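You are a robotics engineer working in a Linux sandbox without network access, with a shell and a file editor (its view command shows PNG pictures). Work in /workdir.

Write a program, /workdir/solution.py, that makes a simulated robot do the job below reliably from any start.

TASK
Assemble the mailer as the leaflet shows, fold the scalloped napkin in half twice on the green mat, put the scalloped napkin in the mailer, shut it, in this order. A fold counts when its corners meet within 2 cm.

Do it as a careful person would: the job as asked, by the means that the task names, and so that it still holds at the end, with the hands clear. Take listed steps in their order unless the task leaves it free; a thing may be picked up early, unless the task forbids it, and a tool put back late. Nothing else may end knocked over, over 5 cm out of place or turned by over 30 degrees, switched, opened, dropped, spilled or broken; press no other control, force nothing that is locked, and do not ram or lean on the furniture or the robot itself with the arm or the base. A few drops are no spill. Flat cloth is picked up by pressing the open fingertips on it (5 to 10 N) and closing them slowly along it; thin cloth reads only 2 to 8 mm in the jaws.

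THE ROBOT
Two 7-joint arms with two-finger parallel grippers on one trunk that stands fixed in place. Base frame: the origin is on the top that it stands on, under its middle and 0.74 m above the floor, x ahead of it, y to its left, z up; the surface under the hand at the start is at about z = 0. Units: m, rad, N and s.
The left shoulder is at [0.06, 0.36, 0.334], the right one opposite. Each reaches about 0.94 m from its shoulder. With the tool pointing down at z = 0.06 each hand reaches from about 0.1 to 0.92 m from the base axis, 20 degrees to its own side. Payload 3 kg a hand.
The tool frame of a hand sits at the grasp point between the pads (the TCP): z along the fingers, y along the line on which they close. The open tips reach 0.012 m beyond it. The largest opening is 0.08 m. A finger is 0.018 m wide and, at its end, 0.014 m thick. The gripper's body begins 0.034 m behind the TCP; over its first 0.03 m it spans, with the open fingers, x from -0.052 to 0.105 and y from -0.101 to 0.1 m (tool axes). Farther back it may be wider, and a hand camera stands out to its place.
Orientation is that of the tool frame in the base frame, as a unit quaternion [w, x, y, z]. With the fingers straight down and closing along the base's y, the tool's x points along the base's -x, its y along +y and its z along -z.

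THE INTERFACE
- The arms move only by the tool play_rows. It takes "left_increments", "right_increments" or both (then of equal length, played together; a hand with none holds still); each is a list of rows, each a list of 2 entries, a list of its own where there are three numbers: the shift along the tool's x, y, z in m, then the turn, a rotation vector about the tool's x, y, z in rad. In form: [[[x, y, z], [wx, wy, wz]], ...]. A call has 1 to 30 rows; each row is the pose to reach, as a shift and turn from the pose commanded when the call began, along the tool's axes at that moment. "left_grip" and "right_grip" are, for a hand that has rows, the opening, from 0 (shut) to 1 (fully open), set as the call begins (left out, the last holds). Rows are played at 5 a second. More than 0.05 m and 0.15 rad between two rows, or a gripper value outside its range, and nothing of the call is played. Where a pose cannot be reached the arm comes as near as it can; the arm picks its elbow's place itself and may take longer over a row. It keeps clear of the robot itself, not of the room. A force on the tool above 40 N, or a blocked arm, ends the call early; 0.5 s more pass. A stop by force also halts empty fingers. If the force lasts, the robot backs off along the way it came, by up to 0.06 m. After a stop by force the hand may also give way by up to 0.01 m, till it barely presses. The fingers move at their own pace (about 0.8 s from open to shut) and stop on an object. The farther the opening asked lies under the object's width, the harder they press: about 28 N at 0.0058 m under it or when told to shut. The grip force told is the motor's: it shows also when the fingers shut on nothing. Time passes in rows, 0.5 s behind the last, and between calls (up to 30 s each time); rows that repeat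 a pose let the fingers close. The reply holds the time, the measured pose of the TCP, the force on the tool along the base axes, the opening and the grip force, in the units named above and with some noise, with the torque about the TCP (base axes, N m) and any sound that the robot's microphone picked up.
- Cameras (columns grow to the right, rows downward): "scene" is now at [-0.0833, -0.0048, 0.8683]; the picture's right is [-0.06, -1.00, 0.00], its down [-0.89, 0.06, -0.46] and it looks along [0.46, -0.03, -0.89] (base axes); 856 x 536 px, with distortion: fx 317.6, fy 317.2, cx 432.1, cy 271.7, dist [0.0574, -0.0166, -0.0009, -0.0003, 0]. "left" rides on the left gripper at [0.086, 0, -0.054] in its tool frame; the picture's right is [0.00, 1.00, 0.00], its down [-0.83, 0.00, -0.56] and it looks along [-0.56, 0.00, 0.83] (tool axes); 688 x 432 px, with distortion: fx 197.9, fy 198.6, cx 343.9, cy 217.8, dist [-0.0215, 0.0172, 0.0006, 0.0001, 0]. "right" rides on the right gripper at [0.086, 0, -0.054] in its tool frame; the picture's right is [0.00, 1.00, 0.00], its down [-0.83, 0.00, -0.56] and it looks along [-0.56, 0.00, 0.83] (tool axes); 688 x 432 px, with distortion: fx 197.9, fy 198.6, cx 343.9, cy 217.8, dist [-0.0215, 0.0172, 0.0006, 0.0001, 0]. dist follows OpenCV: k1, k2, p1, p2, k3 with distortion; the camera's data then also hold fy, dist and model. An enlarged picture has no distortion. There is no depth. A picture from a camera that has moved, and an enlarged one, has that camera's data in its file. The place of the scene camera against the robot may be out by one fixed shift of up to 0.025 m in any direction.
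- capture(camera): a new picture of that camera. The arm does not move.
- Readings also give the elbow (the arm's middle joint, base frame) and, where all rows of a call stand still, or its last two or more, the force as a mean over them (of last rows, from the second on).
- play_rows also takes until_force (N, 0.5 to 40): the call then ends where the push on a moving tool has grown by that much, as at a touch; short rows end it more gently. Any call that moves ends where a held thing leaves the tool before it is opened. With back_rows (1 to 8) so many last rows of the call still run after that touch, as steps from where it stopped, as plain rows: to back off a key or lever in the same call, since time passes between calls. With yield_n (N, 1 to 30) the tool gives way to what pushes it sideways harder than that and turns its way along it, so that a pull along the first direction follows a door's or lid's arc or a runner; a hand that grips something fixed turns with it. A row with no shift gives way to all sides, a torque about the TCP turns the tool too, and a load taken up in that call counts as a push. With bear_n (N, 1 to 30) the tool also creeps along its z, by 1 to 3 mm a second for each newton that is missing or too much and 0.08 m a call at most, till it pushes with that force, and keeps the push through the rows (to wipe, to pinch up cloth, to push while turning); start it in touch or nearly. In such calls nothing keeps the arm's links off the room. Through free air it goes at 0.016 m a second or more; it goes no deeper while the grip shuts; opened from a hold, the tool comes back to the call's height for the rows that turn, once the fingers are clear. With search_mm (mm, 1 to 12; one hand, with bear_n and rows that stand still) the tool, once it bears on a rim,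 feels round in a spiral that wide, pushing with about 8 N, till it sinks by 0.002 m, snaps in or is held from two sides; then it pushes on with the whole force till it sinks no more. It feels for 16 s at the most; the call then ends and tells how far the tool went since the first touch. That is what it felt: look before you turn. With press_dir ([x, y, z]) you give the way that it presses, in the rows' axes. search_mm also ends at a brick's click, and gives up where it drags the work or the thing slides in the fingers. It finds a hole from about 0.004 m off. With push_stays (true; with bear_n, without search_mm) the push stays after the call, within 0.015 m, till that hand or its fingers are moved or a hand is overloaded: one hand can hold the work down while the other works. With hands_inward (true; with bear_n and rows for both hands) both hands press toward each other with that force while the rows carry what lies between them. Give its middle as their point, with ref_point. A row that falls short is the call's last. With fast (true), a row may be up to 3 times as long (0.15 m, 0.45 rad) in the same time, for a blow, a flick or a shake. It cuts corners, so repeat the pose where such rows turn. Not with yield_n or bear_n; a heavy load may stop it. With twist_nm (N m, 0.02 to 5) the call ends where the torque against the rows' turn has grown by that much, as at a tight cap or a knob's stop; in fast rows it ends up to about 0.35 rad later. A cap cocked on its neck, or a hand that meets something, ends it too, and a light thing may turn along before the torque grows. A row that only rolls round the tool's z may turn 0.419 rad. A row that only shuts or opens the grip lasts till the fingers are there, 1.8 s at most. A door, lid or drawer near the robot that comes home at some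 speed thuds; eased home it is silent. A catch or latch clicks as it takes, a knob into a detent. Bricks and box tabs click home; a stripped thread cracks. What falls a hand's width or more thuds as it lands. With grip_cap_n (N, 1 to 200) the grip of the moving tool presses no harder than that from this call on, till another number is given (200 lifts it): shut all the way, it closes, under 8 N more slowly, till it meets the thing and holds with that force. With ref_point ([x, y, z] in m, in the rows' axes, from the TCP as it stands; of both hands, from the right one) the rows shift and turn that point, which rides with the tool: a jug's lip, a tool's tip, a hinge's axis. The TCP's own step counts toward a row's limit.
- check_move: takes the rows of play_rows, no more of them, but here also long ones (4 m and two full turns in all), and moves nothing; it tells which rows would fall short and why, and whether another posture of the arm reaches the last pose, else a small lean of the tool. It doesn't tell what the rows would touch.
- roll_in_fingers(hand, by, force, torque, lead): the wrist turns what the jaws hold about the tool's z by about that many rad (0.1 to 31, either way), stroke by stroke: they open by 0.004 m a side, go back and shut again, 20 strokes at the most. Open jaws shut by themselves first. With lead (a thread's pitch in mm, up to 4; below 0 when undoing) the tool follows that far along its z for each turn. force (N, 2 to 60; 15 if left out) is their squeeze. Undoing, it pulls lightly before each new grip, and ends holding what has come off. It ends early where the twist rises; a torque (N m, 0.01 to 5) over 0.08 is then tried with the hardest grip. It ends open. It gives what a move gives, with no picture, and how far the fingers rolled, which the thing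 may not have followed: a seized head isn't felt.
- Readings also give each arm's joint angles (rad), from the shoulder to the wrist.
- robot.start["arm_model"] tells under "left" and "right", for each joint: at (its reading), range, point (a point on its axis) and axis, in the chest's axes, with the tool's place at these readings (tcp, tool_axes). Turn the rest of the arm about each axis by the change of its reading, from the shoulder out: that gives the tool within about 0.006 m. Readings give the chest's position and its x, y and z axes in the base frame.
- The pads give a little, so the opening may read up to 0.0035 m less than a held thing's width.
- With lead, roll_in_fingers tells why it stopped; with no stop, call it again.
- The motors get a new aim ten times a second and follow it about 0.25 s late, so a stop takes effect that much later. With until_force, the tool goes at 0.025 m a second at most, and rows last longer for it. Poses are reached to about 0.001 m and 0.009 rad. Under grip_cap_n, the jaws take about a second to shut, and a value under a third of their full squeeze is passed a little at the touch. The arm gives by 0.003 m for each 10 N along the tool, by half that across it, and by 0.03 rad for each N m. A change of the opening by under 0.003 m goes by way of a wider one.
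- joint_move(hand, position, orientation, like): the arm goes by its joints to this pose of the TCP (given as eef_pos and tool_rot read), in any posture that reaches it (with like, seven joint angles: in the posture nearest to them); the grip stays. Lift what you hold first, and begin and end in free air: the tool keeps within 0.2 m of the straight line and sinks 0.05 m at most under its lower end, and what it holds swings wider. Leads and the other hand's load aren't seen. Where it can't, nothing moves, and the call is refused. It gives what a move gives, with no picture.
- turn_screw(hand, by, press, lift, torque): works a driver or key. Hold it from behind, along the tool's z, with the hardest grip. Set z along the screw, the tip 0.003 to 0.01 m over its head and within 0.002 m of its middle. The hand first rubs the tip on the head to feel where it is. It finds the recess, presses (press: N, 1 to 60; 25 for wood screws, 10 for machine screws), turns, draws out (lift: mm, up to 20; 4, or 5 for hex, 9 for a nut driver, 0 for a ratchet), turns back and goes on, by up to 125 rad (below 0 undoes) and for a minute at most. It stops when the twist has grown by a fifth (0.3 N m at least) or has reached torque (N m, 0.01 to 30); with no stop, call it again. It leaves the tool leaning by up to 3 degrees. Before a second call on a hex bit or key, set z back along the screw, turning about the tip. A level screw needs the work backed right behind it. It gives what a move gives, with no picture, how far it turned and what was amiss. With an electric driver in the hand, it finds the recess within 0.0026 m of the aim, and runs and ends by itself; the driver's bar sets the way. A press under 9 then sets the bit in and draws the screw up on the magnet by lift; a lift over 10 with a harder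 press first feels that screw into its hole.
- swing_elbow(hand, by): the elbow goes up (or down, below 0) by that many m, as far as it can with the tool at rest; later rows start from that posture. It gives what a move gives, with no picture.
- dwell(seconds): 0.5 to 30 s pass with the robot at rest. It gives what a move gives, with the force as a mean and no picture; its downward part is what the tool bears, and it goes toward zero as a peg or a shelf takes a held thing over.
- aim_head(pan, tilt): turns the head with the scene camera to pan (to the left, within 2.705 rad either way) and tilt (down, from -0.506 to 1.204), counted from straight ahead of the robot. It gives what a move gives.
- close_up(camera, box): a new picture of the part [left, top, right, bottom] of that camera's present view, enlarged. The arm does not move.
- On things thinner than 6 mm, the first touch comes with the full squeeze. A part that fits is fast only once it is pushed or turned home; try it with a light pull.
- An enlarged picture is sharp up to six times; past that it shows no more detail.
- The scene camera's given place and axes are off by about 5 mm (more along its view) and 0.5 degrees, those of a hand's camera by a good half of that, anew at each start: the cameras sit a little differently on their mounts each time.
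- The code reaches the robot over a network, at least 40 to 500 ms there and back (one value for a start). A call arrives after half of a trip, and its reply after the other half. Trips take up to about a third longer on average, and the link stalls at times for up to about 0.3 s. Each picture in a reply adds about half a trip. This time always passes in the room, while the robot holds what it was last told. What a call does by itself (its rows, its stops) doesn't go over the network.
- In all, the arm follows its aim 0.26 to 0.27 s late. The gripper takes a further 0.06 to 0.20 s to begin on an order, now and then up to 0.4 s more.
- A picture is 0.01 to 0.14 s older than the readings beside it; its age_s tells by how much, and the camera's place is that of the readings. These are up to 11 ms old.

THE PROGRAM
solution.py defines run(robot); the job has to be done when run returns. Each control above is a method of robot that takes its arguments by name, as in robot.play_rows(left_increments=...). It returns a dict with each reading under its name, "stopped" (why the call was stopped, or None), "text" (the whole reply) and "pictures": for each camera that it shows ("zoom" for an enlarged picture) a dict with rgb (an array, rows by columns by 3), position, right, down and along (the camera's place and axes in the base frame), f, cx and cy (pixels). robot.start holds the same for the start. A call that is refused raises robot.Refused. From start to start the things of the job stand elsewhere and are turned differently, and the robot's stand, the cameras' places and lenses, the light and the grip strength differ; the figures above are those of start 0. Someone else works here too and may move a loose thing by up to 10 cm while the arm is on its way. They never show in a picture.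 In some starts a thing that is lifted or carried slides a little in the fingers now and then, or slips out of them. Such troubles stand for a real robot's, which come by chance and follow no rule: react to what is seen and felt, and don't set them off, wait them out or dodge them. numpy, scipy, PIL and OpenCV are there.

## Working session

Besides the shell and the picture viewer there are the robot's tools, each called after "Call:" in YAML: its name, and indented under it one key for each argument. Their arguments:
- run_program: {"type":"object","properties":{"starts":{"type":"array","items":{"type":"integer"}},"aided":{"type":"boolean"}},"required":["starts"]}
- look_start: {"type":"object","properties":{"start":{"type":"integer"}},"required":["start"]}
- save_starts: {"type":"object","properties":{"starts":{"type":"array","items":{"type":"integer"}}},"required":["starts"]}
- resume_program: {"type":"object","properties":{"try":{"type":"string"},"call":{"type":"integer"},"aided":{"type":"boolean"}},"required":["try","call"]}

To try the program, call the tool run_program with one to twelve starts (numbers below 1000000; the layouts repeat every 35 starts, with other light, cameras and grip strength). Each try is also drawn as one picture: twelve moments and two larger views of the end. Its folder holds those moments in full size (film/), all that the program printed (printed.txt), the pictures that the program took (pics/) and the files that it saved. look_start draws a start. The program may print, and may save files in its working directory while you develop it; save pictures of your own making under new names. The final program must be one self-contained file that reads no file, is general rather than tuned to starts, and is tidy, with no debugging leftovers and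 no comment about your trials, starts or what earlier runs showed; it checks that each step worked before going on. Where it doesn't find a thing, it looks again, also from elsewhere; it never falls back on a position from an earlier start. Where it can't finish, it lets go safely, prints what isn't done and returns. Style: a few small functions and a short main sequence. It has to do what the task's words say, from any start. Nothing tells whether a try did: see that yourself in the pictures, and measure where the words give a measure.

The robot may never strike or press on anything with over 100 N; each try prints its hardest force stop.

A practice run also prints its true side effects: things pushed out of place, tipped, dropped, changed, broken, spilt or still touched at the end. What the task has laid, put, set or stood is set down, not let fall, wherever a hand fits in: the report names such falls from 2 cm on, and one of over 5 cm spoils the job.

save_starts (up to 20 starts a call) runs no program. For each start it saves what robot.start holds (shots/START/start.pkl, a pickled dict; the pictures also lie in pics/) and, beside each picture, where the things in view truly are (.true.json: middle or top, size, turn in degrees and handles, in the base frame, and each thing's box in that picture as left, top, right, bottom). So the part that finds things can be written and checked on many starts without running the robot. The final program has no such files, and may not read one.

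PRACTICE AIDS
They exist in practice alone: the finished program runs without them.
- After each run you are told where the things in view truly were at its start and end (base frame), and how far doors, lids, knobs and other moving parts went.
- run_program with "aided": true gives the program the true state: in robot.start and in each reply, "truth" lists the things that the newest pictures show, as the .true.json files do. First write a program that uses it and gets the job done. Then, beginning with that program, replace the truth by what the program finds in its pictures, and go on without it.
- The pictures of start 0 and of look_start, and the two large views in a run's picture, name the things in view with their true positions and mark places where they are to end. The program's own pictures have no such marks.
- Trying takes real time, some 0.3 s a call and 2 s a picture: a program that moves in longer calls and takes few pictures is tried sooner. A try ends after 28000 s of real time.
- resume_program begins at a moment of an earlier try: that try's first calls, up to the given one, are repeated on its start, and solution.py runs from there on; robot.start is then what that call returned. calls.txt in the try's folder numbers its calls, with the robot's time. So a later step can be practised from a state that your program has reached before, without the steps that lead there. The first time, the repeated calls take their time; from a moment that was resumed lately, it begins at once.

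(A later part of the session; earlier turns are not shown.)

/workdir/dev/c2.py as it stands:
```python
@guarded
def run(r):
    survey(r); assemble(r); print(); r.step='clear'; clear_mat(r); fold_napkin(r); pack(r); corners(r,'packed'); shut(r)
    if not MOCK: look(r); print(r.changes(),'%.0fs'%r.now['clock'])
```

```bash
cd /workdir; wc -l src/*.py dev/aid.py dev/c2.py; cat src/core.py
```

```text
  363 src/box.py
   66 src/card.py
  212 src/core.py
  202 src/main.py
  133 src/napkin.py
  391 src/plan.py
  427 src/see.py
  148 dev/aid.py
    4 dev/c2.py
 1946 total
import cv2
import numpy as np
from scipy.linalg import block_diag
from scipy.spatial.transform import Rotation

HANDS = ('left', 'right')
UP, ACROSS = np.array([0., 0., 1.]), np.array([1., 0., 0.])
TIP = 0.0124          # finger ends beyond the TCP
HALF = 0.0085         # half the width of a finger
THICK = 0.0133        # thickness of a finger end
CARD = 0.003
GIVE = np.array([0.00015, 0.00015, 0.0003])     # how far an arm yields to a newton


class Failed(Exception):
    """A step that could not be completed."""


# ---------------------------------------------------------------- geometry

def vec(*values):
    return np.array(values, float)


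def sin(degrees):
    return np.sin(np.radians(degrees))


def cos(degrees):
    return np.cos(np.radians(degrees))


def wrap(degrees):
    return (degrees + 180) % 360 - 180


def heading(v):
    return np.degrees(np.arctan2(v[1], v[0]))


def shift(x=0., y=0., z=0.):
    pose = np.eye(4)
    pose[:3, 3] = x, y, z
    return pose


def spin(axis, degrees, about=(0, 0, 0)):
    pose = np.eye(4)
    pose[:3, :3] = Rotation.from_rotvec(np.radians(degrees) * vec(*axis)).as_matrix()
    pose[:3, 3] = about - pose[:3, :3] @ about
    return pose


def flat(x, y, yaw):
    return shift(x, y) @ spin(UP, yaw)


def apply(pose, points):
    return np.asarray(points, float) @ pose[:3, :3].T + pose[:3, 3]


def tool(at, facing, lean=0., toward=0., point=(0, 0, 0), nod=0.):
    """Pose of a hand that has `point` (tool axes, from between the finger ends) at `at`.

    `facing` is the direction of its camera side; the wrist leans by `nod` that way and by `lean` to `toward`.
    """
    turn = spin((-sin(toward), cos(toward), 0), lean) @ spin(UP, facing) @ spin((0, 1, 0), nod)
    return shift(*at) @ turn @ np.diag([1., -1, -1, 1]) @ shift(-point[0], -point[1], -point[2] - TIP)


def mirror(pose, side):
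    """The same hand pose for the other side of the y axis, when `side` is -1."""
    return np.diag([side, 1, 1, 1.]) @ pose @ np.diag([1, side, 1, 1.])


def between(a, b, t):
    pose = np.eye(4)
    turn = Rotation.from_matrix(a[:3, :3].T @ b[:3, :3]).as_rotvec()
    pose[:3, :3] = a[:3, :3] @ Rotation.from_rotvec(turn * t).as_matrix()
    pose[:3, 3] = a[:3, 3] + t * (b[:3, 3] - a[:3, 3])
    return pose


def gap(a, b):
    turn = Rotation.from_matrix(a[:3, :3].T @ b[:3, :3]).magnitude()
    return np.linalg.norm(a[:3, 3] - b[:3, 3]), turn


# ---------------------------------------------------------------- moving the arms

class Rig:
    """The robot, with the pose that each hand was last told to take."""

    def __init__(self, robot):
        self.robot = robot
        self.now = robot.start
        self.aim = {hand: self.pose(hand) for hand in HANDS}
        self.arms = {hand: Arm(robot.start, hand) for hand in HANDS}
        self.overview, self.skew, self.sure = robot.start['pictures']['scene'], np.zeros((3, 6)), camera_doubt()
        self.box, self.folds, self.seen = None, dict.fromkeys(PANELS, 0.), dict.fromkeys(PANELS, 0.)
        self.holder, self.clicks, self.clicked, self.packed, self.keep_off = None, 0, set(), False, 0.

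    def call(self, control, **arguments):
        try:
            reply = getattr(self.robot, control)(**arguments)
        except self.robot.Refused as refusal:
            raise Failed('%s was refused: %s' % (control, refusal))
        if 'left_eef_pos' in reply:
            self.now = reply
        self.clicks += any(line.startswith('heard') and 'click' in line for line in reply['text'].splitlines())
        return reply

    def pose(self, hand):
        w, x, y, z = self.now[hand + '_tool_rot']
        pose = shift(*self.now[hand + '_eef_pos'])
        pose[:3, :3] = Rotation.from_quat([x, y, z, w]).as_matrix()
        return pose

    def force(self, hand):
        return vec(*self.now[hand + '_ft_force'])

    def width(self, hand):
        return self.now[hand + '_gripper_width']

    def move(self, paths, speed=0.2, rate=0.7, rest=0, grip=None, folding=(), **options):
        """Lead the hands through their lists of poses together.

        `grip` maps hands to openings, `folding` creases to the angles that the move leaves them at.
        """
        self.folds.update(folding)
        paths = {hand: [self.aim[hand]] + list(path) for hand, path in paths.items()}
        rows = {hand: [] for hand in paths}
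        for i in range(max(map(len, paths.values())) - 1):
            legs = {hand: (path[min(i, len(path) - 1)], path[min(i + 1, len(path) - 1)])
                    for hand, path in paths.items()}
            seconds = max(max(far / speed, turn / rate) for far, turn in (gap(*leg) for leg in legs.values()))
            count = max(1, int(np.ceil(5 * seconds - 0.01)))
            for hand, leg in legs.items():
                rows[hand] += [between(*leg, k / count) for k in range(1, count + 1)]
        rows = {hand: poses + poses[-1:] * rest for hand, poses in rows.items()}
        for first in range(0, max(map(len, rows.values())), 30):
            self.play({hand: poses[first:first + 30] for hand, poses in rows.items()}, grip or {}, options)
            grip = None

    def play(self, rows, grip, options, again=1):
        """Play up to 30 rows; after a jolt that has passed, the hands go on to where they were meant to."""
        arguments = dict(options)
        for hand, poses in rows.items():
            steps = [np.linalg.inv(self.aim[hand]) @ pose for pose in poses]
            arguments[hand + '_increments'] = [
                [step[:3, 3].tolist(), Rotation.from_matrix(step[:3, :3]).as_rotvec().tolist()] for step in steps]
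            if hand in grip:
                arguments[hand + '_grip'] = float(np.clip(grip[hand] / 0.08, 0, 1))
        stopped = self.call('play_rows', **arguments)['stopped']
        if not stopped:
            for hand, poses in rows.items():
                self.aim[hand] = self.pose(hand) if 'bear_n' in options else poses[-1]
                if hand + ' hand out of reach' in self.now['text']:
                    self.settle(hand)
            return
        count = len(next(iter(rows.values())))
        meant = {hand: rows.get(hand, [self.aim[hand]] * count) for hand in HANDS}
        self.aim = {hand: self.pose(hand) for hand in HANDS}
        if not again:
            raise Failed('a move was stopped: %s' % stopped)
        row = int(np.argmin([sum(np.dot(gap(self.aim[hand], meant[hand][i]), (1, 0.1)) for hand in rows)
                             for i in range(count)]))
        back = max(gap(self.aim[hand], meant[hand][row])[0] for hand in HANDS)
        steps = np.linspace(0, 1, int(back / 0.006) + 3)[1:]
        self.play({hand: [between(self.aim[hand], meant[hand][row], t) for t in steps] for hand in HANDS}, {}, {}, 0)
        self.play({hand: poses[row:] for hand, poses in rows.items()}, grip, options, 0)

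    def jog(self, hand, pose, rows, grip=None):
        """A small step in contact; tells whether it ran to its end."""
        try:
            self.play({hand: [pose] * rows}, {} if grip is None else {hand: grip}, {}, 0)
        except Failed:
            return False
        return True

    def settle(self, hand):
        """Take the aim of a hand at rest from its readings, which clears what has crept in."""
        self.aim[hand] = shift(*-GIVE * self.force(hand)) @ self.pose(hand)

    def swing_to(self, hand, goal):
        """Go by the joints to the posture `goal`, or lead the hand along that way if the robot sees none."""
        poses = self.arms[hand].forward(np.linspace(self.now[hand + '_joint angles'], goal, 8)[1:])[0]
        turn = np.roll(Rotation.from_matrix(poses[-1, :3, :3]).as_quat(), 1)
        try:
            reply = self.call('joint_move', hand=hand, position=poses[-1, :3, 3].tolist(), orientation=turn.tolist(),
                              like=goal.tolist())
        except Failed:
            return self.go(hand, *poses, speed=0.15, rate=0.6)
        self.aim[hand] = self.pose(hand)
        if reply['stopped']:
            raise Failed('a move was stopped: %s' % reply['stopped'])

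    def go(self, hand, *poses, grip=None, **options):
        self.move({hand: poses}, grip=None if grip is None else {hand: grip}, **options)

    def set_grip(self, hand, opening, rest=4):
        self.go(hand, self.aim[hand], grip=opening, rest=rest)

    def grasp(self, hand, what):
        self.set_grip(hand, 0)
        if not 0.001 < self.width(hand) < 0.008:
            raise Failed('the %s hand did not get hold of %s' % (hand, what))

    def press(self, hand, touching, newtons):
        """From just above, come down to the pose `touching` and keep a push there."""
        self.go(hand, shift(z=0.004) @ touching, speed=0.08)
        self.go(hand, shift(z=-0.0005 * newtons) @ touching, speed=0.01, rest=1)
```

```bash
cd /workdir; cat src/card.py src/plan.py
```

```text
# ---------------------------------------------------------------- the mailer
# Mailer frame: origin on the table under the middle of the base, x to its right, y to its lid.

WALL_Y = 0.0865       # front and back creases
WALL = 0.0475         # height of the front wall
LID_REACH = 0.2575    # from the back crease to the edge of the tuck


def both_halves(half):
    return half + [(-x, y) for x, y in half[::-1]]


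def card_panels():
    """Panel name: parent, a point of its crease, the way it runs from there, flat outline."""
    panels = {
        'base': (None, (0, 0), (1, 0), both_halves([(.098, -.0865), (.098, .0865)])),
        'front': ('base', (0, -.0865), (0, -1), both_halves([(.095, -.0865), (.095, -.134), (.0105, -.134),
                                                            (.0074, -.1266), (.001, -.1235)])[::-1]),
        'back': ('base', (0, .0865), (0, 1), both_halves([(.095, .0865), (.095, .1346)])),
        'lid': ('back', (0, .1346), (0, 1), both_halves([(.087, .1346), (.087, .3043)])),
        'tuck': ('lid', (0, .3043), (0, 1), both_halves([(.082, .3043), (.082, .322), (.079, .333),
                                                        (.071, .341), (.06, .344)]))}
    ear = [(.095, .0885), (.173, .0895), (.177, .094), (.177, .116), (.152, .128), (.095, .132)]
    sided = {
        'front ear': ('front', .095, [(x, -y) for x, y in ear]),
        'back ear': ('back', .095, ear),
        'outer': ('base', .098, [(.098, -.0865), (.1463, -.0865), (.1463, .0865), (.098, .0865)]),
        'top': ('outer', .1463, [(.1463, -.083), (.153, -.083), (.153, .083), (.1463, .083)]),
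        'inner': ('top', .153, [(.153, -.083), (.1985, -.0805), (.1985, -.062), (.2015, -.06), (.2015, -.032),
                                (.1985, -.03), (.1985, .03), (.2015, .032), (.2015, .06), (.1985, .062),
                                (.1985, .0805), (.153, .083)]),
        'wing': ('lid', .087, [(.087, .135), (.096, .139), (.1085, .157), (.1197, .185), (.1255, .208),
                               (.1255, .283), (.087, .296)])}
    for side in (1, -1):
        for name, (parent, crease, outline) in sided.items():
            panels[name, side] = (parent if parent in panels else (parent, side), (side * crease, 0), (side, 0),
                                  [(side * x, y) for x, y in outline])
    return panels


PANELS = card_panels()


def panel_poses(box, folds):
    """Where each panel has been taken from its flat place, with the creases at the angles `folds`."""
    poses = {None: box}
    for name, (parent, crease, way, _) in PANELS.items():
        poses[name] = poses[parent] @ spin((way[1], -way[0], 0), folds.get(name, 0), (*crease, CARD / 2))
    return poses


def card_points(box, folds, above=-1.):
    """Points spread over the card, leaving out those lower than `above`."""
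    points = []
    for name, pose in panel_poses(box, folds).items():
        if name:
            rim = np.array(PANELS[name][3])
            rim = np.concatenate([np.linspace(a, b, int(np.linalg.norm(b - a) / 0.03) + 1, endpoint=False)
                                  for a, b in zip(rim, np.roll(rim, -1, 0))])
            spread = np.concatenate([rim, (rim[::2] + rim.mean(0)) / 2, [rim.mean(0)]])
            points.append(apply(pose, np.c_[spread, np.full(len(spread), CARD / 2)]))
    points = np.concatenate(points)
    points = points[points[:, 2] > above]
    return points[np.unique(np.round(points / 0.012), axis=0, return_index=True)[1]]


# ---------------------------------------------------------------- reach and clearance

BACK_WALL, SIDE_WALL = 0.38, 0.83     # from the middle of the mat
MAT = 0.158                           # half its size
CLEAR, AMPLE = 0.03, 0.04             # room to spare that will do, and past which more is no better
GRIPS = [('left', -1), ('right', 1), ('left', 1), ('right', -1)]     # hand and end of the front wall
STRETCHED = 0.467                     # elbow angle of an arm at its full length


class Arm:
    """Kinematics of one arm, for many postures at once."""

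    def __init__(self, start, hand):
        model, chest = start['arm_model'][hand], vec(*start['chest position'])
        self.side = 1 if hand == 'left' else -1
        self.zero = vec(*model['at'])
        self.low, self.high = np.transpose(model['range'])
        self.points = model['point'] + chest
        self.axes = model['axis'] / np.linalg.norm(model['axis'], axis=1, keepdims=True)
        self.tool = shift(*(model['tcp'] + chest))
        self.tool[:3, :3] = Rotation.from_matrix(np.transpose(model['tool_axes'])).as_matrix()
        self.inward = -self.side * np.sign(self.forward(np.array([[0, 0, 0, 1.5, 0, 1.5, 0]]))[2][5, 0, 1])

    def forward(self, q):
        """Tool poses, and a point and the direction of every joint axis."""
        pose, points, axes = np.tile(np.eye(4), (len(q), 1, 1)), [], []
        for point, axis, angle in zip(self.points, self.axes, (q - self.zero).T):
            points.append(pose[:, :3] @ np.r_[point, 1])
            axes.append(pose[:, :3, :3] @ axis)
            joint = np.tile(np.eye(4), (len(q), 1, 1))
            joint[:, :3, :3] = Rotation.from_rotvec(np.outer(angle, axis)).as_matrix()
            joint[:, :3, 3] = point - joint[:, :3, :3] @ point
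            pose = pose @ joint
        return pose @ self.tool, np.array(points), np.array(axes)

    def solve(self, q, goals, rounds=4, upright=False):
        """Postures near `q` that reach the goals, and by how much they miss them.

        `upright` asks for an elbow in the upright plane through shoulder and wrist.
        """
        low, high = self.low + 0.02, self.high - 0.02
        for left in range(rounds, -1, -1):
            pose, points, axes = self.forward(q)
            turn = Rotation.from_matrix(goals[:, :3, :3] @ pose[:, :3, :3].transpose(0, 2, 1)).as_rotvec()
            error = np.c_[goals[:, :3, 3] - pose[:, :3, 3], 0.3 * turn]
            if not left:
                return q, np.linalg.norm(error, axis=1)
            slope = np.concatenate([np.cross(axes, pose[:, :3, 3] - points), 0.3 * axes], 2).transpose(1, 2, 0)
            eased = (slope * np.clip(np.minimum(q - low, high - q) / 0.3, 0.02, 1)[:, None]).transpose(0, 2, 1)
            inverse = eased @ np.linalg.inv(slope @ eased + 1e-4 * np.eye(6))
            drift = 0.3 * (np.maximum(0, 0.5 - q + low) - np.maximum(0, 0.5 - high + q))
            if upright:
                out = np.cross(UP, points[5] - points[0]) * self.side
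                out /= np.linalg.norm(out, axis=1, keepdims=True)
                lever = (np.cross(axes[:3], points[3] - points[:3]) * out).sum(2).T
                drift[:, :3] -= 10 * lever * ((points[3] - points[0]) * out).sum(1)[:, None]
            step = (inverse @ error[..., None] + (left > 2) * (np.eye(7) - inverse @ slope) @ drift[..., None])[..., 0]
            q = np.clip(q + step / np.maximum(1, abs(step).max(1, keepdims=True) / 0.3), low, high)

    def reach(self, goals):
        """Elbow-up postures for the goals, found afresh."""
        wrist = goals[:, :3, 3] - 0.2 * goals[:, :3, 2] - self.points[0]
        q = np.tile([0, 0.3, 0, 2.2, 0, 0.64, 0], (len(goals), 1))
        q[:, 0] = np.arctan2(wrist[:, 1], wrist[:, 0]) * np.sign(self.axes[0, 2])
        pose, _, axes = self.forward(q)
        roll = np.radians(facing_of(goals) - facing_of(pose)) * np.sign(axes[6, :, 2])
        middle = (self.low[6] + self.high[6]) / 2
        q[:, 6] = (roll - middle + np.pi) % (2 * np.pi) - np.pi + middle
        return self.solve(np.clip(q, self.low + 0.05, self.high - 0.05), goals, 14, True)[0]

    def balls(self, q):
        """The arm as balls (x, y, z, radius): 4 column, 4 upper arm, 13 forearm, 15 hand, 2 fingers."""
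        pose, p, a = self.forward(q)
        bulge = p[5] + 0.075 * self.inward * a[5]

        def hand(x, y, z):
            return pose[:, :3] @ (x, y, z, 1)
        links = [(p[0] - 0.22 * UP, p[0], .085, 4), (p[1], p[2], .075, 4),
                 (p[3] - .055 * a[3], p[3] + .055 * a[3], .065, 2), (bulge + .4 * (p[3] - p[5]), bulge, .05, 3),
                 (p[3], p[4], .065, 6), (p[5] - .03 * a[5], p[5] + .03 * a[5], .06, 2),
                 (hand(0, 0, -.25), hand(0, 0, -.12), .052, 4), (hand(.085, 0, -.068),) * 2 + (.022, 1),
                 (hand(-.02, -.075, -.061), hand(-.02, .075, -.061), .027, 5),
                 (hand(.01, -.075, -.061), hand(.01, .075, -.061), .027, 5),
                 (hand(0, -.04, 0), hand(0, .04, 0), .012, 2)]
        return np.stack([np.c_[start + t * (end - start), np.full(len(q), radius)]
                         for start, end, radius, count in links for t in np.linspace(0, 1, count)], 1)


def facing_of(poses):
    """Direction of the camera side of hands, as it would be if they stood upright."""
    x, z = poses[..., :3, 0], poses[..., :3, 2]
    x = x - x[..., 2:] * (z - UP) / (z[..., 2:] - 1)
    return np.degrees(np.arctan2(x[..., 1], x[..., 0]))


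def as_balls(points):
    return np.concatenate([points, np.zeros(points.shape[:-1] + (1,))], -1)


def seen_from(places, balls):
    return np.concatenate([(balls[..., :3] - places[:, None, :3, 3]) @ places[:, :3, :3], balls[..., 3:]], -1)


def apart(a, b):
    """Least gap between two sets of balls, for each of many cases."""
    centres = a[..., :, None, :3].astype('f4') - b[..., None, :, :3].astype('f4')
    gaps = np.sqrt(np.einsum('...i,...i', centres, centres)) - a[..., :, None, 3] - b[..., None, :, 3]
    return gaps.min((-1, -2), initial=1.)


def room_gap(rig, balls):
    x, y, z, radius = np.moveaxis(balls, -1, 0)
    front, end = rig.leaflet
    leaflet = np.linalg.norm(np.maximum(0, [0.93 * (front + 0.4 * z - x), end - y, z - 0.265]), axis=0) + 0.01
    return (np.min([rig.mat[0] + BACK_WALL - x, y - rig.mat[1] + SIDE_WALL - 0.015, leaflet], 0) - radius).min(-1)


def arm_gap(rig, hand, q):
    """How much an arm in the postures `q` has to spare, and its balls."""
    arm = rig.arms[hand]
    balls = arm.balls(q)
    pole = np.hypot(balls[:, 8:, 0] + 0.05, balls[:, 8:, 1]) - balls[:, 8:, 3] - 0.02
    bend = q[:, 3] - STRETCHED
    return np.min([0.4 * np.minimum(q - arm.low, arm.high - q).min(1) - 0.01, 0.09 * bend * abs(bend) + 0.014,
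                   apart(balls[:, 19:], balls[:, :5]), room_gap(rig, balls[:, 8:]), pole.min(1)], 0), balls


def posture(rig, hand):
    return np.array([rig.now[hand + '_joint angles']])


def other(hand):
    return HANDS[hand == 'left']


def raised(arm, q, pose, heights=(0.07, 0.12, 0.18, 0.25, 0.32)):
    """Postures with the hand lifted from `pose` to each of the heights."""
    found = []
    for height in heights:
        q = arm.solve(q, (shift(z=max(0., height - pose[2, 3])) @ pose)[None], 6)[0]
        found.append(q[0])
    return found


def best_route(rig, hand, goal):
    """Postures on the way up, across and down to `goal` that keep clear of things."""
    arm, start = rig.arms[hand], posture(rig, hand)
    end = arm.reach(goal[None])
    ups, downs = raised(arm, start, rig.aim[hand]), raised(arm, end, goal)
    middles = np.array([(up + down) / 2 for up in ups for down in downs])
    poses = arm.forward(middles)[0]
    detours = [arm.solve(middles, shift(*by) @ poses, 6, upright=True)[0]
               for by in ((0, 0, .1), (.12, 0, 0), (-.12, 0, 0), (0, .12, 0), (0, -.12, 0))]
    ends = [(a, b) for a in arm.forward(np.array(ups))[0] for b in arm.forward(np.array(downs))[0]]
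    detours += [arm.solve(middles, np.array([between(*pair, t) for pair in ends]), 14, upright=True)[0]
                for t in (0.3, 0.5, 0.7)]
    routes = np.array([(start[0], ups[i // len(downs)], middle, downs[i % len(downs)], end[0])
                       for some in [middles] + detours for i, middle in enumerate(some)])
    card = as_balls(card_points(rig.box, rig.folds, 0.02))
    neighbour = rig.arms[other(hand)].balls(posture(rig, other(hand)))[0]
    spare, walls, tips = np.ones(len(routes)), np.ones(len(routes)), []
    for leg, count in enumerate((2, 8, 8, 3)):
        for t in np.linspace(0, 1, count + 1)[:-1] + 0.5 / count:
            room, balls = arm_gap(rig, hand, (1 - t) * routes[:, leg] + t * routes[:, leg + 1])
            near = apart(balls[:, 8:] if leg in (1, 2) else balls[:, 8:-12], card) + 0.01
            low = balls[:, -12:, 2].min(1) - 0.02 if leg in (1, 2) else room
            spare = np.min([spare, room, near, low, apart(balls[:, 8:], neighbour) + 0.01], 0)
            walls = np.minimum(walls, room_gap(rig, balls[:, 8:]) + 0.01 * (leg == 0))
            tips.append(balls[:, -1, :3])
    effort = np.linalg.norm(np.diff(tips, axis=0), axis=2).sum(0) + 0.2 * (np.arange(len(routes)) >= len(middles))
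    best = np.argmin(effort + 30 * np.maximum(0, CLEAR - spare) + 100 * np.maximum(0, 0.01 - walls))
    if walls[best] < 0 or spare[best] < -0.04:
        raise Failed('the %s hand has no clear way' % hand)
    rig.spare = spare[best]  # dev
    return routes[best, [1, 3] if best < len(middles) else [1, 2, 3]]


def travel(rig, hand, goal, grip=None):
    if isinstance(rig, Rehearsal):
        return rig.jump(hand, goal)
    far, turn = gap(shift(z=goal[2, 3] - rig.aim[hand][2, 3]) @ rig.aim[hand], goal)
    if far < 0.03 and turn < 0.2:
        return rig.go(hand, shift(z=max(0., rig.aim[hand][2, 3] - goal[2, 3])) @ goal, goal, grip=grip, speed=0.12)
    postures = best_route(rig, hand, goal)
    rise = max(0., rig.arms[hand].forward(postures)[0][0, 2, 3] - rig.aim[hand][2, 3])
    if rise > 0.01 or grip is not None and abs(grip - rig.width(hand)) > 0.005:
        rig.go(hand, shift(z=rise) @ rig.aim[hand], grip=grip)
    for q in postures[1:]:
        rig.swing_to(hand, q)
    rig.go(hand, goal, grip=grip)


class Rehearsal(Rig):
    """Stands in for the robot and notes the poses that a step asks for, in the mailer's frame."""

    def __init__(self, rig):
        self.box, self.folds, self.packed = np.eye(4), dict(rig.folds), rig.packed
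        self.aim, self.moments, self.holder, self.clicked = {}, [], None, set()
        self.margin, self.clicks = 0., 0

    def call(self, control, **arguments):
        pass

    def settle(self, hand):
        pass

    def width(self, hand):
        return CARD

    def force(self, hand):
        return np.zeros(3)

    def jump(self, hand, goal):
        self.aim[hand] = goal
        self.moments.append((hand, goal, True, dict(self.folds)))

    def move(self, paths, folding=(), **options):
        before = dict(self.folds)
        if 'bear_n' in options:     # the robot does not steer its elbows in such calls
            self.margin = 0.008
        for hand, path in paths.items():
            for part, pose in enumerate(path, 1):
                for name in folding:
                    self.folds[name] = np.interp(part, (0, len(path)), (before.get(name, 0), folding[name]))
                far, turn = gap(pose, [moment[1] for moment in self.moments if moment[0] == hand][-1])
                if far > 0.04 or turn > 0.3:
                    self.moments.append((hand, pose, False, dict(self.folds)))
            self.aim[hand] = path[-1]


def card_gap(rig, places, folds):
    """How far the card stays from the mat, the room and the right arm's foot, at each of `places`."""
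    points = as_balls(card_points(np.eye(4), folds) @ places[:, :3, :3].transpose(0, 2, 1) + places[:, None, :3, 3])
    x, y, z = points[..., 0], points[..., 1], points[..., 2]
    mat = np.maximum(np.maximum(abs(x - rig.mat[0]), abs(y - rig.mat[1])) - MAT - rig.keep_off, z - 0.01)
    mat = np.minimum(mat + CLEAR, 4 * mat + 0.014)
    foot = np.where(z > 0.01, np.maximum(x - 0.15, abs(y + 0.36) - 0.09) + 0.015, x + 0.1)
    return np.minimum(np.minimum(mat, foot).min(1), room_gap(rig, points) + 0.01)


def arms_gap(left, right):
    """How much there is to spare between the arms; their forearms do not go quite where they are expected."""
    return np.min([apart(left[:, 8:], right[:, :19]) - 0.005, apart(left[:, 8:19], right[:, 19:]),
                   apart(left[:, 19:], right[:, 19:]) + 0.025], 0)


def step_gap(rig, step, places):
    """How much there is to spare when `step` is done with the mailer at each of `places`."""
    trial = Rehearsal(rig)
    step(trial)
    spare, q, balls = {'card': card_gap(rig, places, rig.folds)}, {}, {}

    def note(kind, room):
        spare[kind] = np.minimum(spare.get(kind, 1), room)
    for hand, pose, afresh, folds in trial.moments:
        arm, goals = rig.arms[hand], places @ pose
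        q[hand], miss = arm.solve(arm.reach(goals) if afresh else q[hand], goals, 5)
        room, balls[hand] = arm_gap(rig, hand, q[hand])
        note(hand, np.where(miss > 0.004, -miss, room))
        links = np.concatenate([some[:, 8:21] for some in balls.values()], 1)
        note('lid', apart(seen_from(places, links), as_balls(card_points(np.eye(4), folds, 0.1))) + 0.01)
        if len(balls) == 2:
            note('arms', arms_gap(balls['left'], balls['right']) - trial.margin)
    return AMPLE - np.linalg.norm(np.maximum(0, AMPLE - np.array(list(spare.values()))), axis=0)


def card_clearance(rig, paths, folds):
    """`card_gap` along paths that all begin where the mailer is; what is tight there already does not count."""
    room = np.array([card_gap(rig, path, folds) for path in paths])
    return np.maximum(room, room - min(room[0, 0] - 0.025, 0)) + 0.005


def slide_gap(rig, grip, paths):
    """How much an arm has to spare while it takes the mailer by `grip` along each of the `paths`."""
    trial = Rehearsal(rig)
    take_front_wall(trial, *grip)
    hand, arm, lid = grip[0], rig.arms[grip[0]], as_balls(card_points(np.eye(4), trial.folds, 0.1))
    q = posture(rig, hand) if grip == rig.holder else arm.reach((rig.box @ trial.held)[None])
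    q, spare = np.tile(q, (len(paths), 1)), 1
    for places in paths.swapaxes(0, 1):
        q, miss = arm.solve(q, places @ trial.held, 5)
        room, balls = arm_gap(rig, hand, q)
        spare = np.minimum(spare, np.minimum(np.where(miss > 0.004, -miss, room + 0.01),
                                             apart(seen_from(places, balls[:, 8:21]), lid) + 0.025))
    return spare


def bowed_path(start, end, bow):
    return [shift(*4 * t * (1 - t) * vec(*bow)) @ between(start, end, t) for t in np.linspace(0, 1, 13)]


def best_place(rig, ways, yaws):
    """Which of the `ways` of doing a step has most room, and where the mailer should stand for it.

    Returns the way, the grip on the front wall that takes the mailer there (None if it may stay) and its path.
    """
    here = [step_gap(rig, way, rig.box[None])[0] for way in ways]
    rig.spare = max(here),  # dev
    if max(here) < CLEAR:
        places = np.array([flat(x, rig.mat[1] - y, yaw) for x in np.arange(0.28, 0.56, 0.03)
                           for y in np.arange(0.29, 0.58, 0.03) for yaw in yaws])
        places = places[card_gap(rig, places, rig.folds) > 0.015]
        spare = np.array([step_gap(rig, way, places) for way in ways])
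        worth = spare.max(0) - [np.dot(gap(rig.box, place), (0.02, 0.004)) for place in places]
        options = [(i, share, bow) for i in np.argsort(-worth)[:20] if spare[:, i].max() > max(here) + 0.006
                   for share in (1, 0.6, 0.3)[:1 if max(here) > 0 else 3]
                   for bow in ((0, 0), (0, -.05), (.06, -.06), (-.06, -.06), (0, -.12))]
        if options:
            paths = np.array([bowed_path(rig.box, between(rig.box, places[i], share), bow)
                              for i, share, bow in options])
            card = card_clearance(rig, paths, {**rig.folds, 'front': 85}).min(1)
            room = np.minimum([slide_gap(rig, grip, paths) for grip in GRIPS], card)
            score = np.minimum(0.3 * np.minimum(room, AMPLE), 3 * room - 0.054)
            score += [[0.002 * (grip == rig.holder)] for grip in GRIPS]
            score += [worth[i] - 0.008 * (share < 1) - 0.02 * (1 - share) - 0.02 * np.linalg.norm(bow)
                      for i, share, bow in options]
            grip, option = np.unravel_index(np.argmax(score), score.shape)
            if room[grip, option] > min(max(here), 0.02):
                rig.spare += spare[:, options[option][0]].max(), room[grip, option]  # dev
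                return ways[spare[:, options[option][0]].argmax()], GRIPS[grip], list(paths[option, 1:])
    if max(here) < -0.02:
        raise Failed('there is no room for the hands')
    return ways[np.argmax(here)], None, []


def best_carry(rig, goals):
    """The grip on the flat blank, and its path, that get nearest to one of the places `goals`."""
    paths = np.array([bowed_path(rig.box, goal, bow)
                      for goal in goals for bow in ((0, 0), (0, -.05), (.05, -.03), (.1, -.03))])
    grips = edge_grips()
    room = np.tile(card_clearance(rig, paths, rig.folds), (len(grips), 1))
    q, balls = {}, {}
    for i in range(paths.shape[1]):
        for hand, arm in rig.arms.items():
            poses = np.concatenate([paths[:, i] @ grip[hand] for grip in grips])
            q[hand], miss = arm.solve(q[hand] if i else arm.reach(poses), poses, 5)
            spare, balls[hand] = arm_gap(rig, hand, q[hand])
            off_mat = abs(poses[:, :2, 3] - rig.mat).max(1) - MAT - 0.005
            room[:, i] = np.min([room[:, i], np.where(miss > 0.004, -miss, spare), off_mat], 0)
        room[:, i] = np.minimum(room[:, i], arms_gap(balls['left'], balls['right']))
    room = np.minimum.accumulate(np.minimum(room, AMPLE), 1).reshape(len(grips), len(paths), -1)
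    to_go = np.array([[min(np.dot(gap(place, goal), (1, 0.2)) for goal in goals) for place in path] for path in paths])
    worth = np.minimum(room, 10 * room - 0.22) - 0.5 * (to_go + 0.03 * (to_go > 0.001))
    grip, path, end = np.unravel_index(np.argmax(worth[..., 2:]), worth[..., 2:].shape)
    rig.spare = room[grip, path, end + 2]  # dev
    return grips[grip], list(paths[path, 1:end + 3])


def swept(rig, step):
    """The hand that begins `step`, and the room that it and the card take up till the other hand joins in."""
    trial = Rehearsal(rig)
    step(trial)
    first, balls = trial.moments[0][0], []
    arm = rig.arms[first]
    for hand, pose, afresh, folds in trial.moments:
        if hand != first:
            break
        goal = (rig.box @ pose)[None]
        q = arm.solve(arm.reach(goal) if afresh else q, goal, 5)[0]
        balls += [arm.balls(q)[0, 8:], as_balls(card_points(rig.box, folds, 0.06))]
        if afresh or pose is trial.moments[-1][1]:
            balls.append(arm.balls(arm.solve(q, shift(z=0.1) @ goal, 5)[0])[0, 8:])
    return first, np.concatenate(balls)


def stand_clear(rig, hand, balls):
    """Take a hand to a resting place, unless it is well away from `balls` already."""
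    arm, y = rig.arms[hand], rig.mat[1]
    if apart(arm.balls(posture(rig, hand))[0, 8:], balls) > 0.05:
        return
    if hand == 'left':
        rests = [tool((x, y + by, z), 150) for x, by, z in ((.33, -.03, .2), (.33, .1, .2), (.38, .28, .3))]
    else:
        rests = [tool((x, max(y - by, -0.62), z), 190)
                 for z in (.3, .42, .54) for by in (.55, .66) for x in (.42, .52, .33)]
    room, arms = arm_gap(rig, hand, arm.reach(np.array(rests)))
    travel(rig, hand, rests[np.argmax(np.min([room + 0.025, apart(arms[:, 8:], balls), 0.065 + 0 * room], 0))])


def go_to_view(rig, hand, target, facings):
    """Take a hand to where its camera has a good view of `target`."""
    arm, neighbour = rig.arms[hand], rig.arms[other(hand)].balls(posture(rig, other(hand)))[0]
    offsets = np.array([(x, y, z) for x in (0, .07, .14, -.07) for y in (0, .1, -.1) for z in (.22, .3, .38)])
    poses = np.array([tool(vec(*target[:2], 0) + offset, facing) for facing in facings for offset in offsets])
    q, miss = arm.solve(arm.reach(poses), poses)
    room, balls = arm_gap(rig, hand, q)
    card = as_balls(card_points(rig.box, rig.folds, 0.02))
    room = np.min([room, apart(balls[:, 8:], card), apart(balls[:, 8:], neighbour), 0.04 - 20 * miss], 0)
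    travel(rig, hand, poses[np.argmax(20 * room - np.tile(np.linalg.norm(offsets, axis=1), len(facings)))])
```

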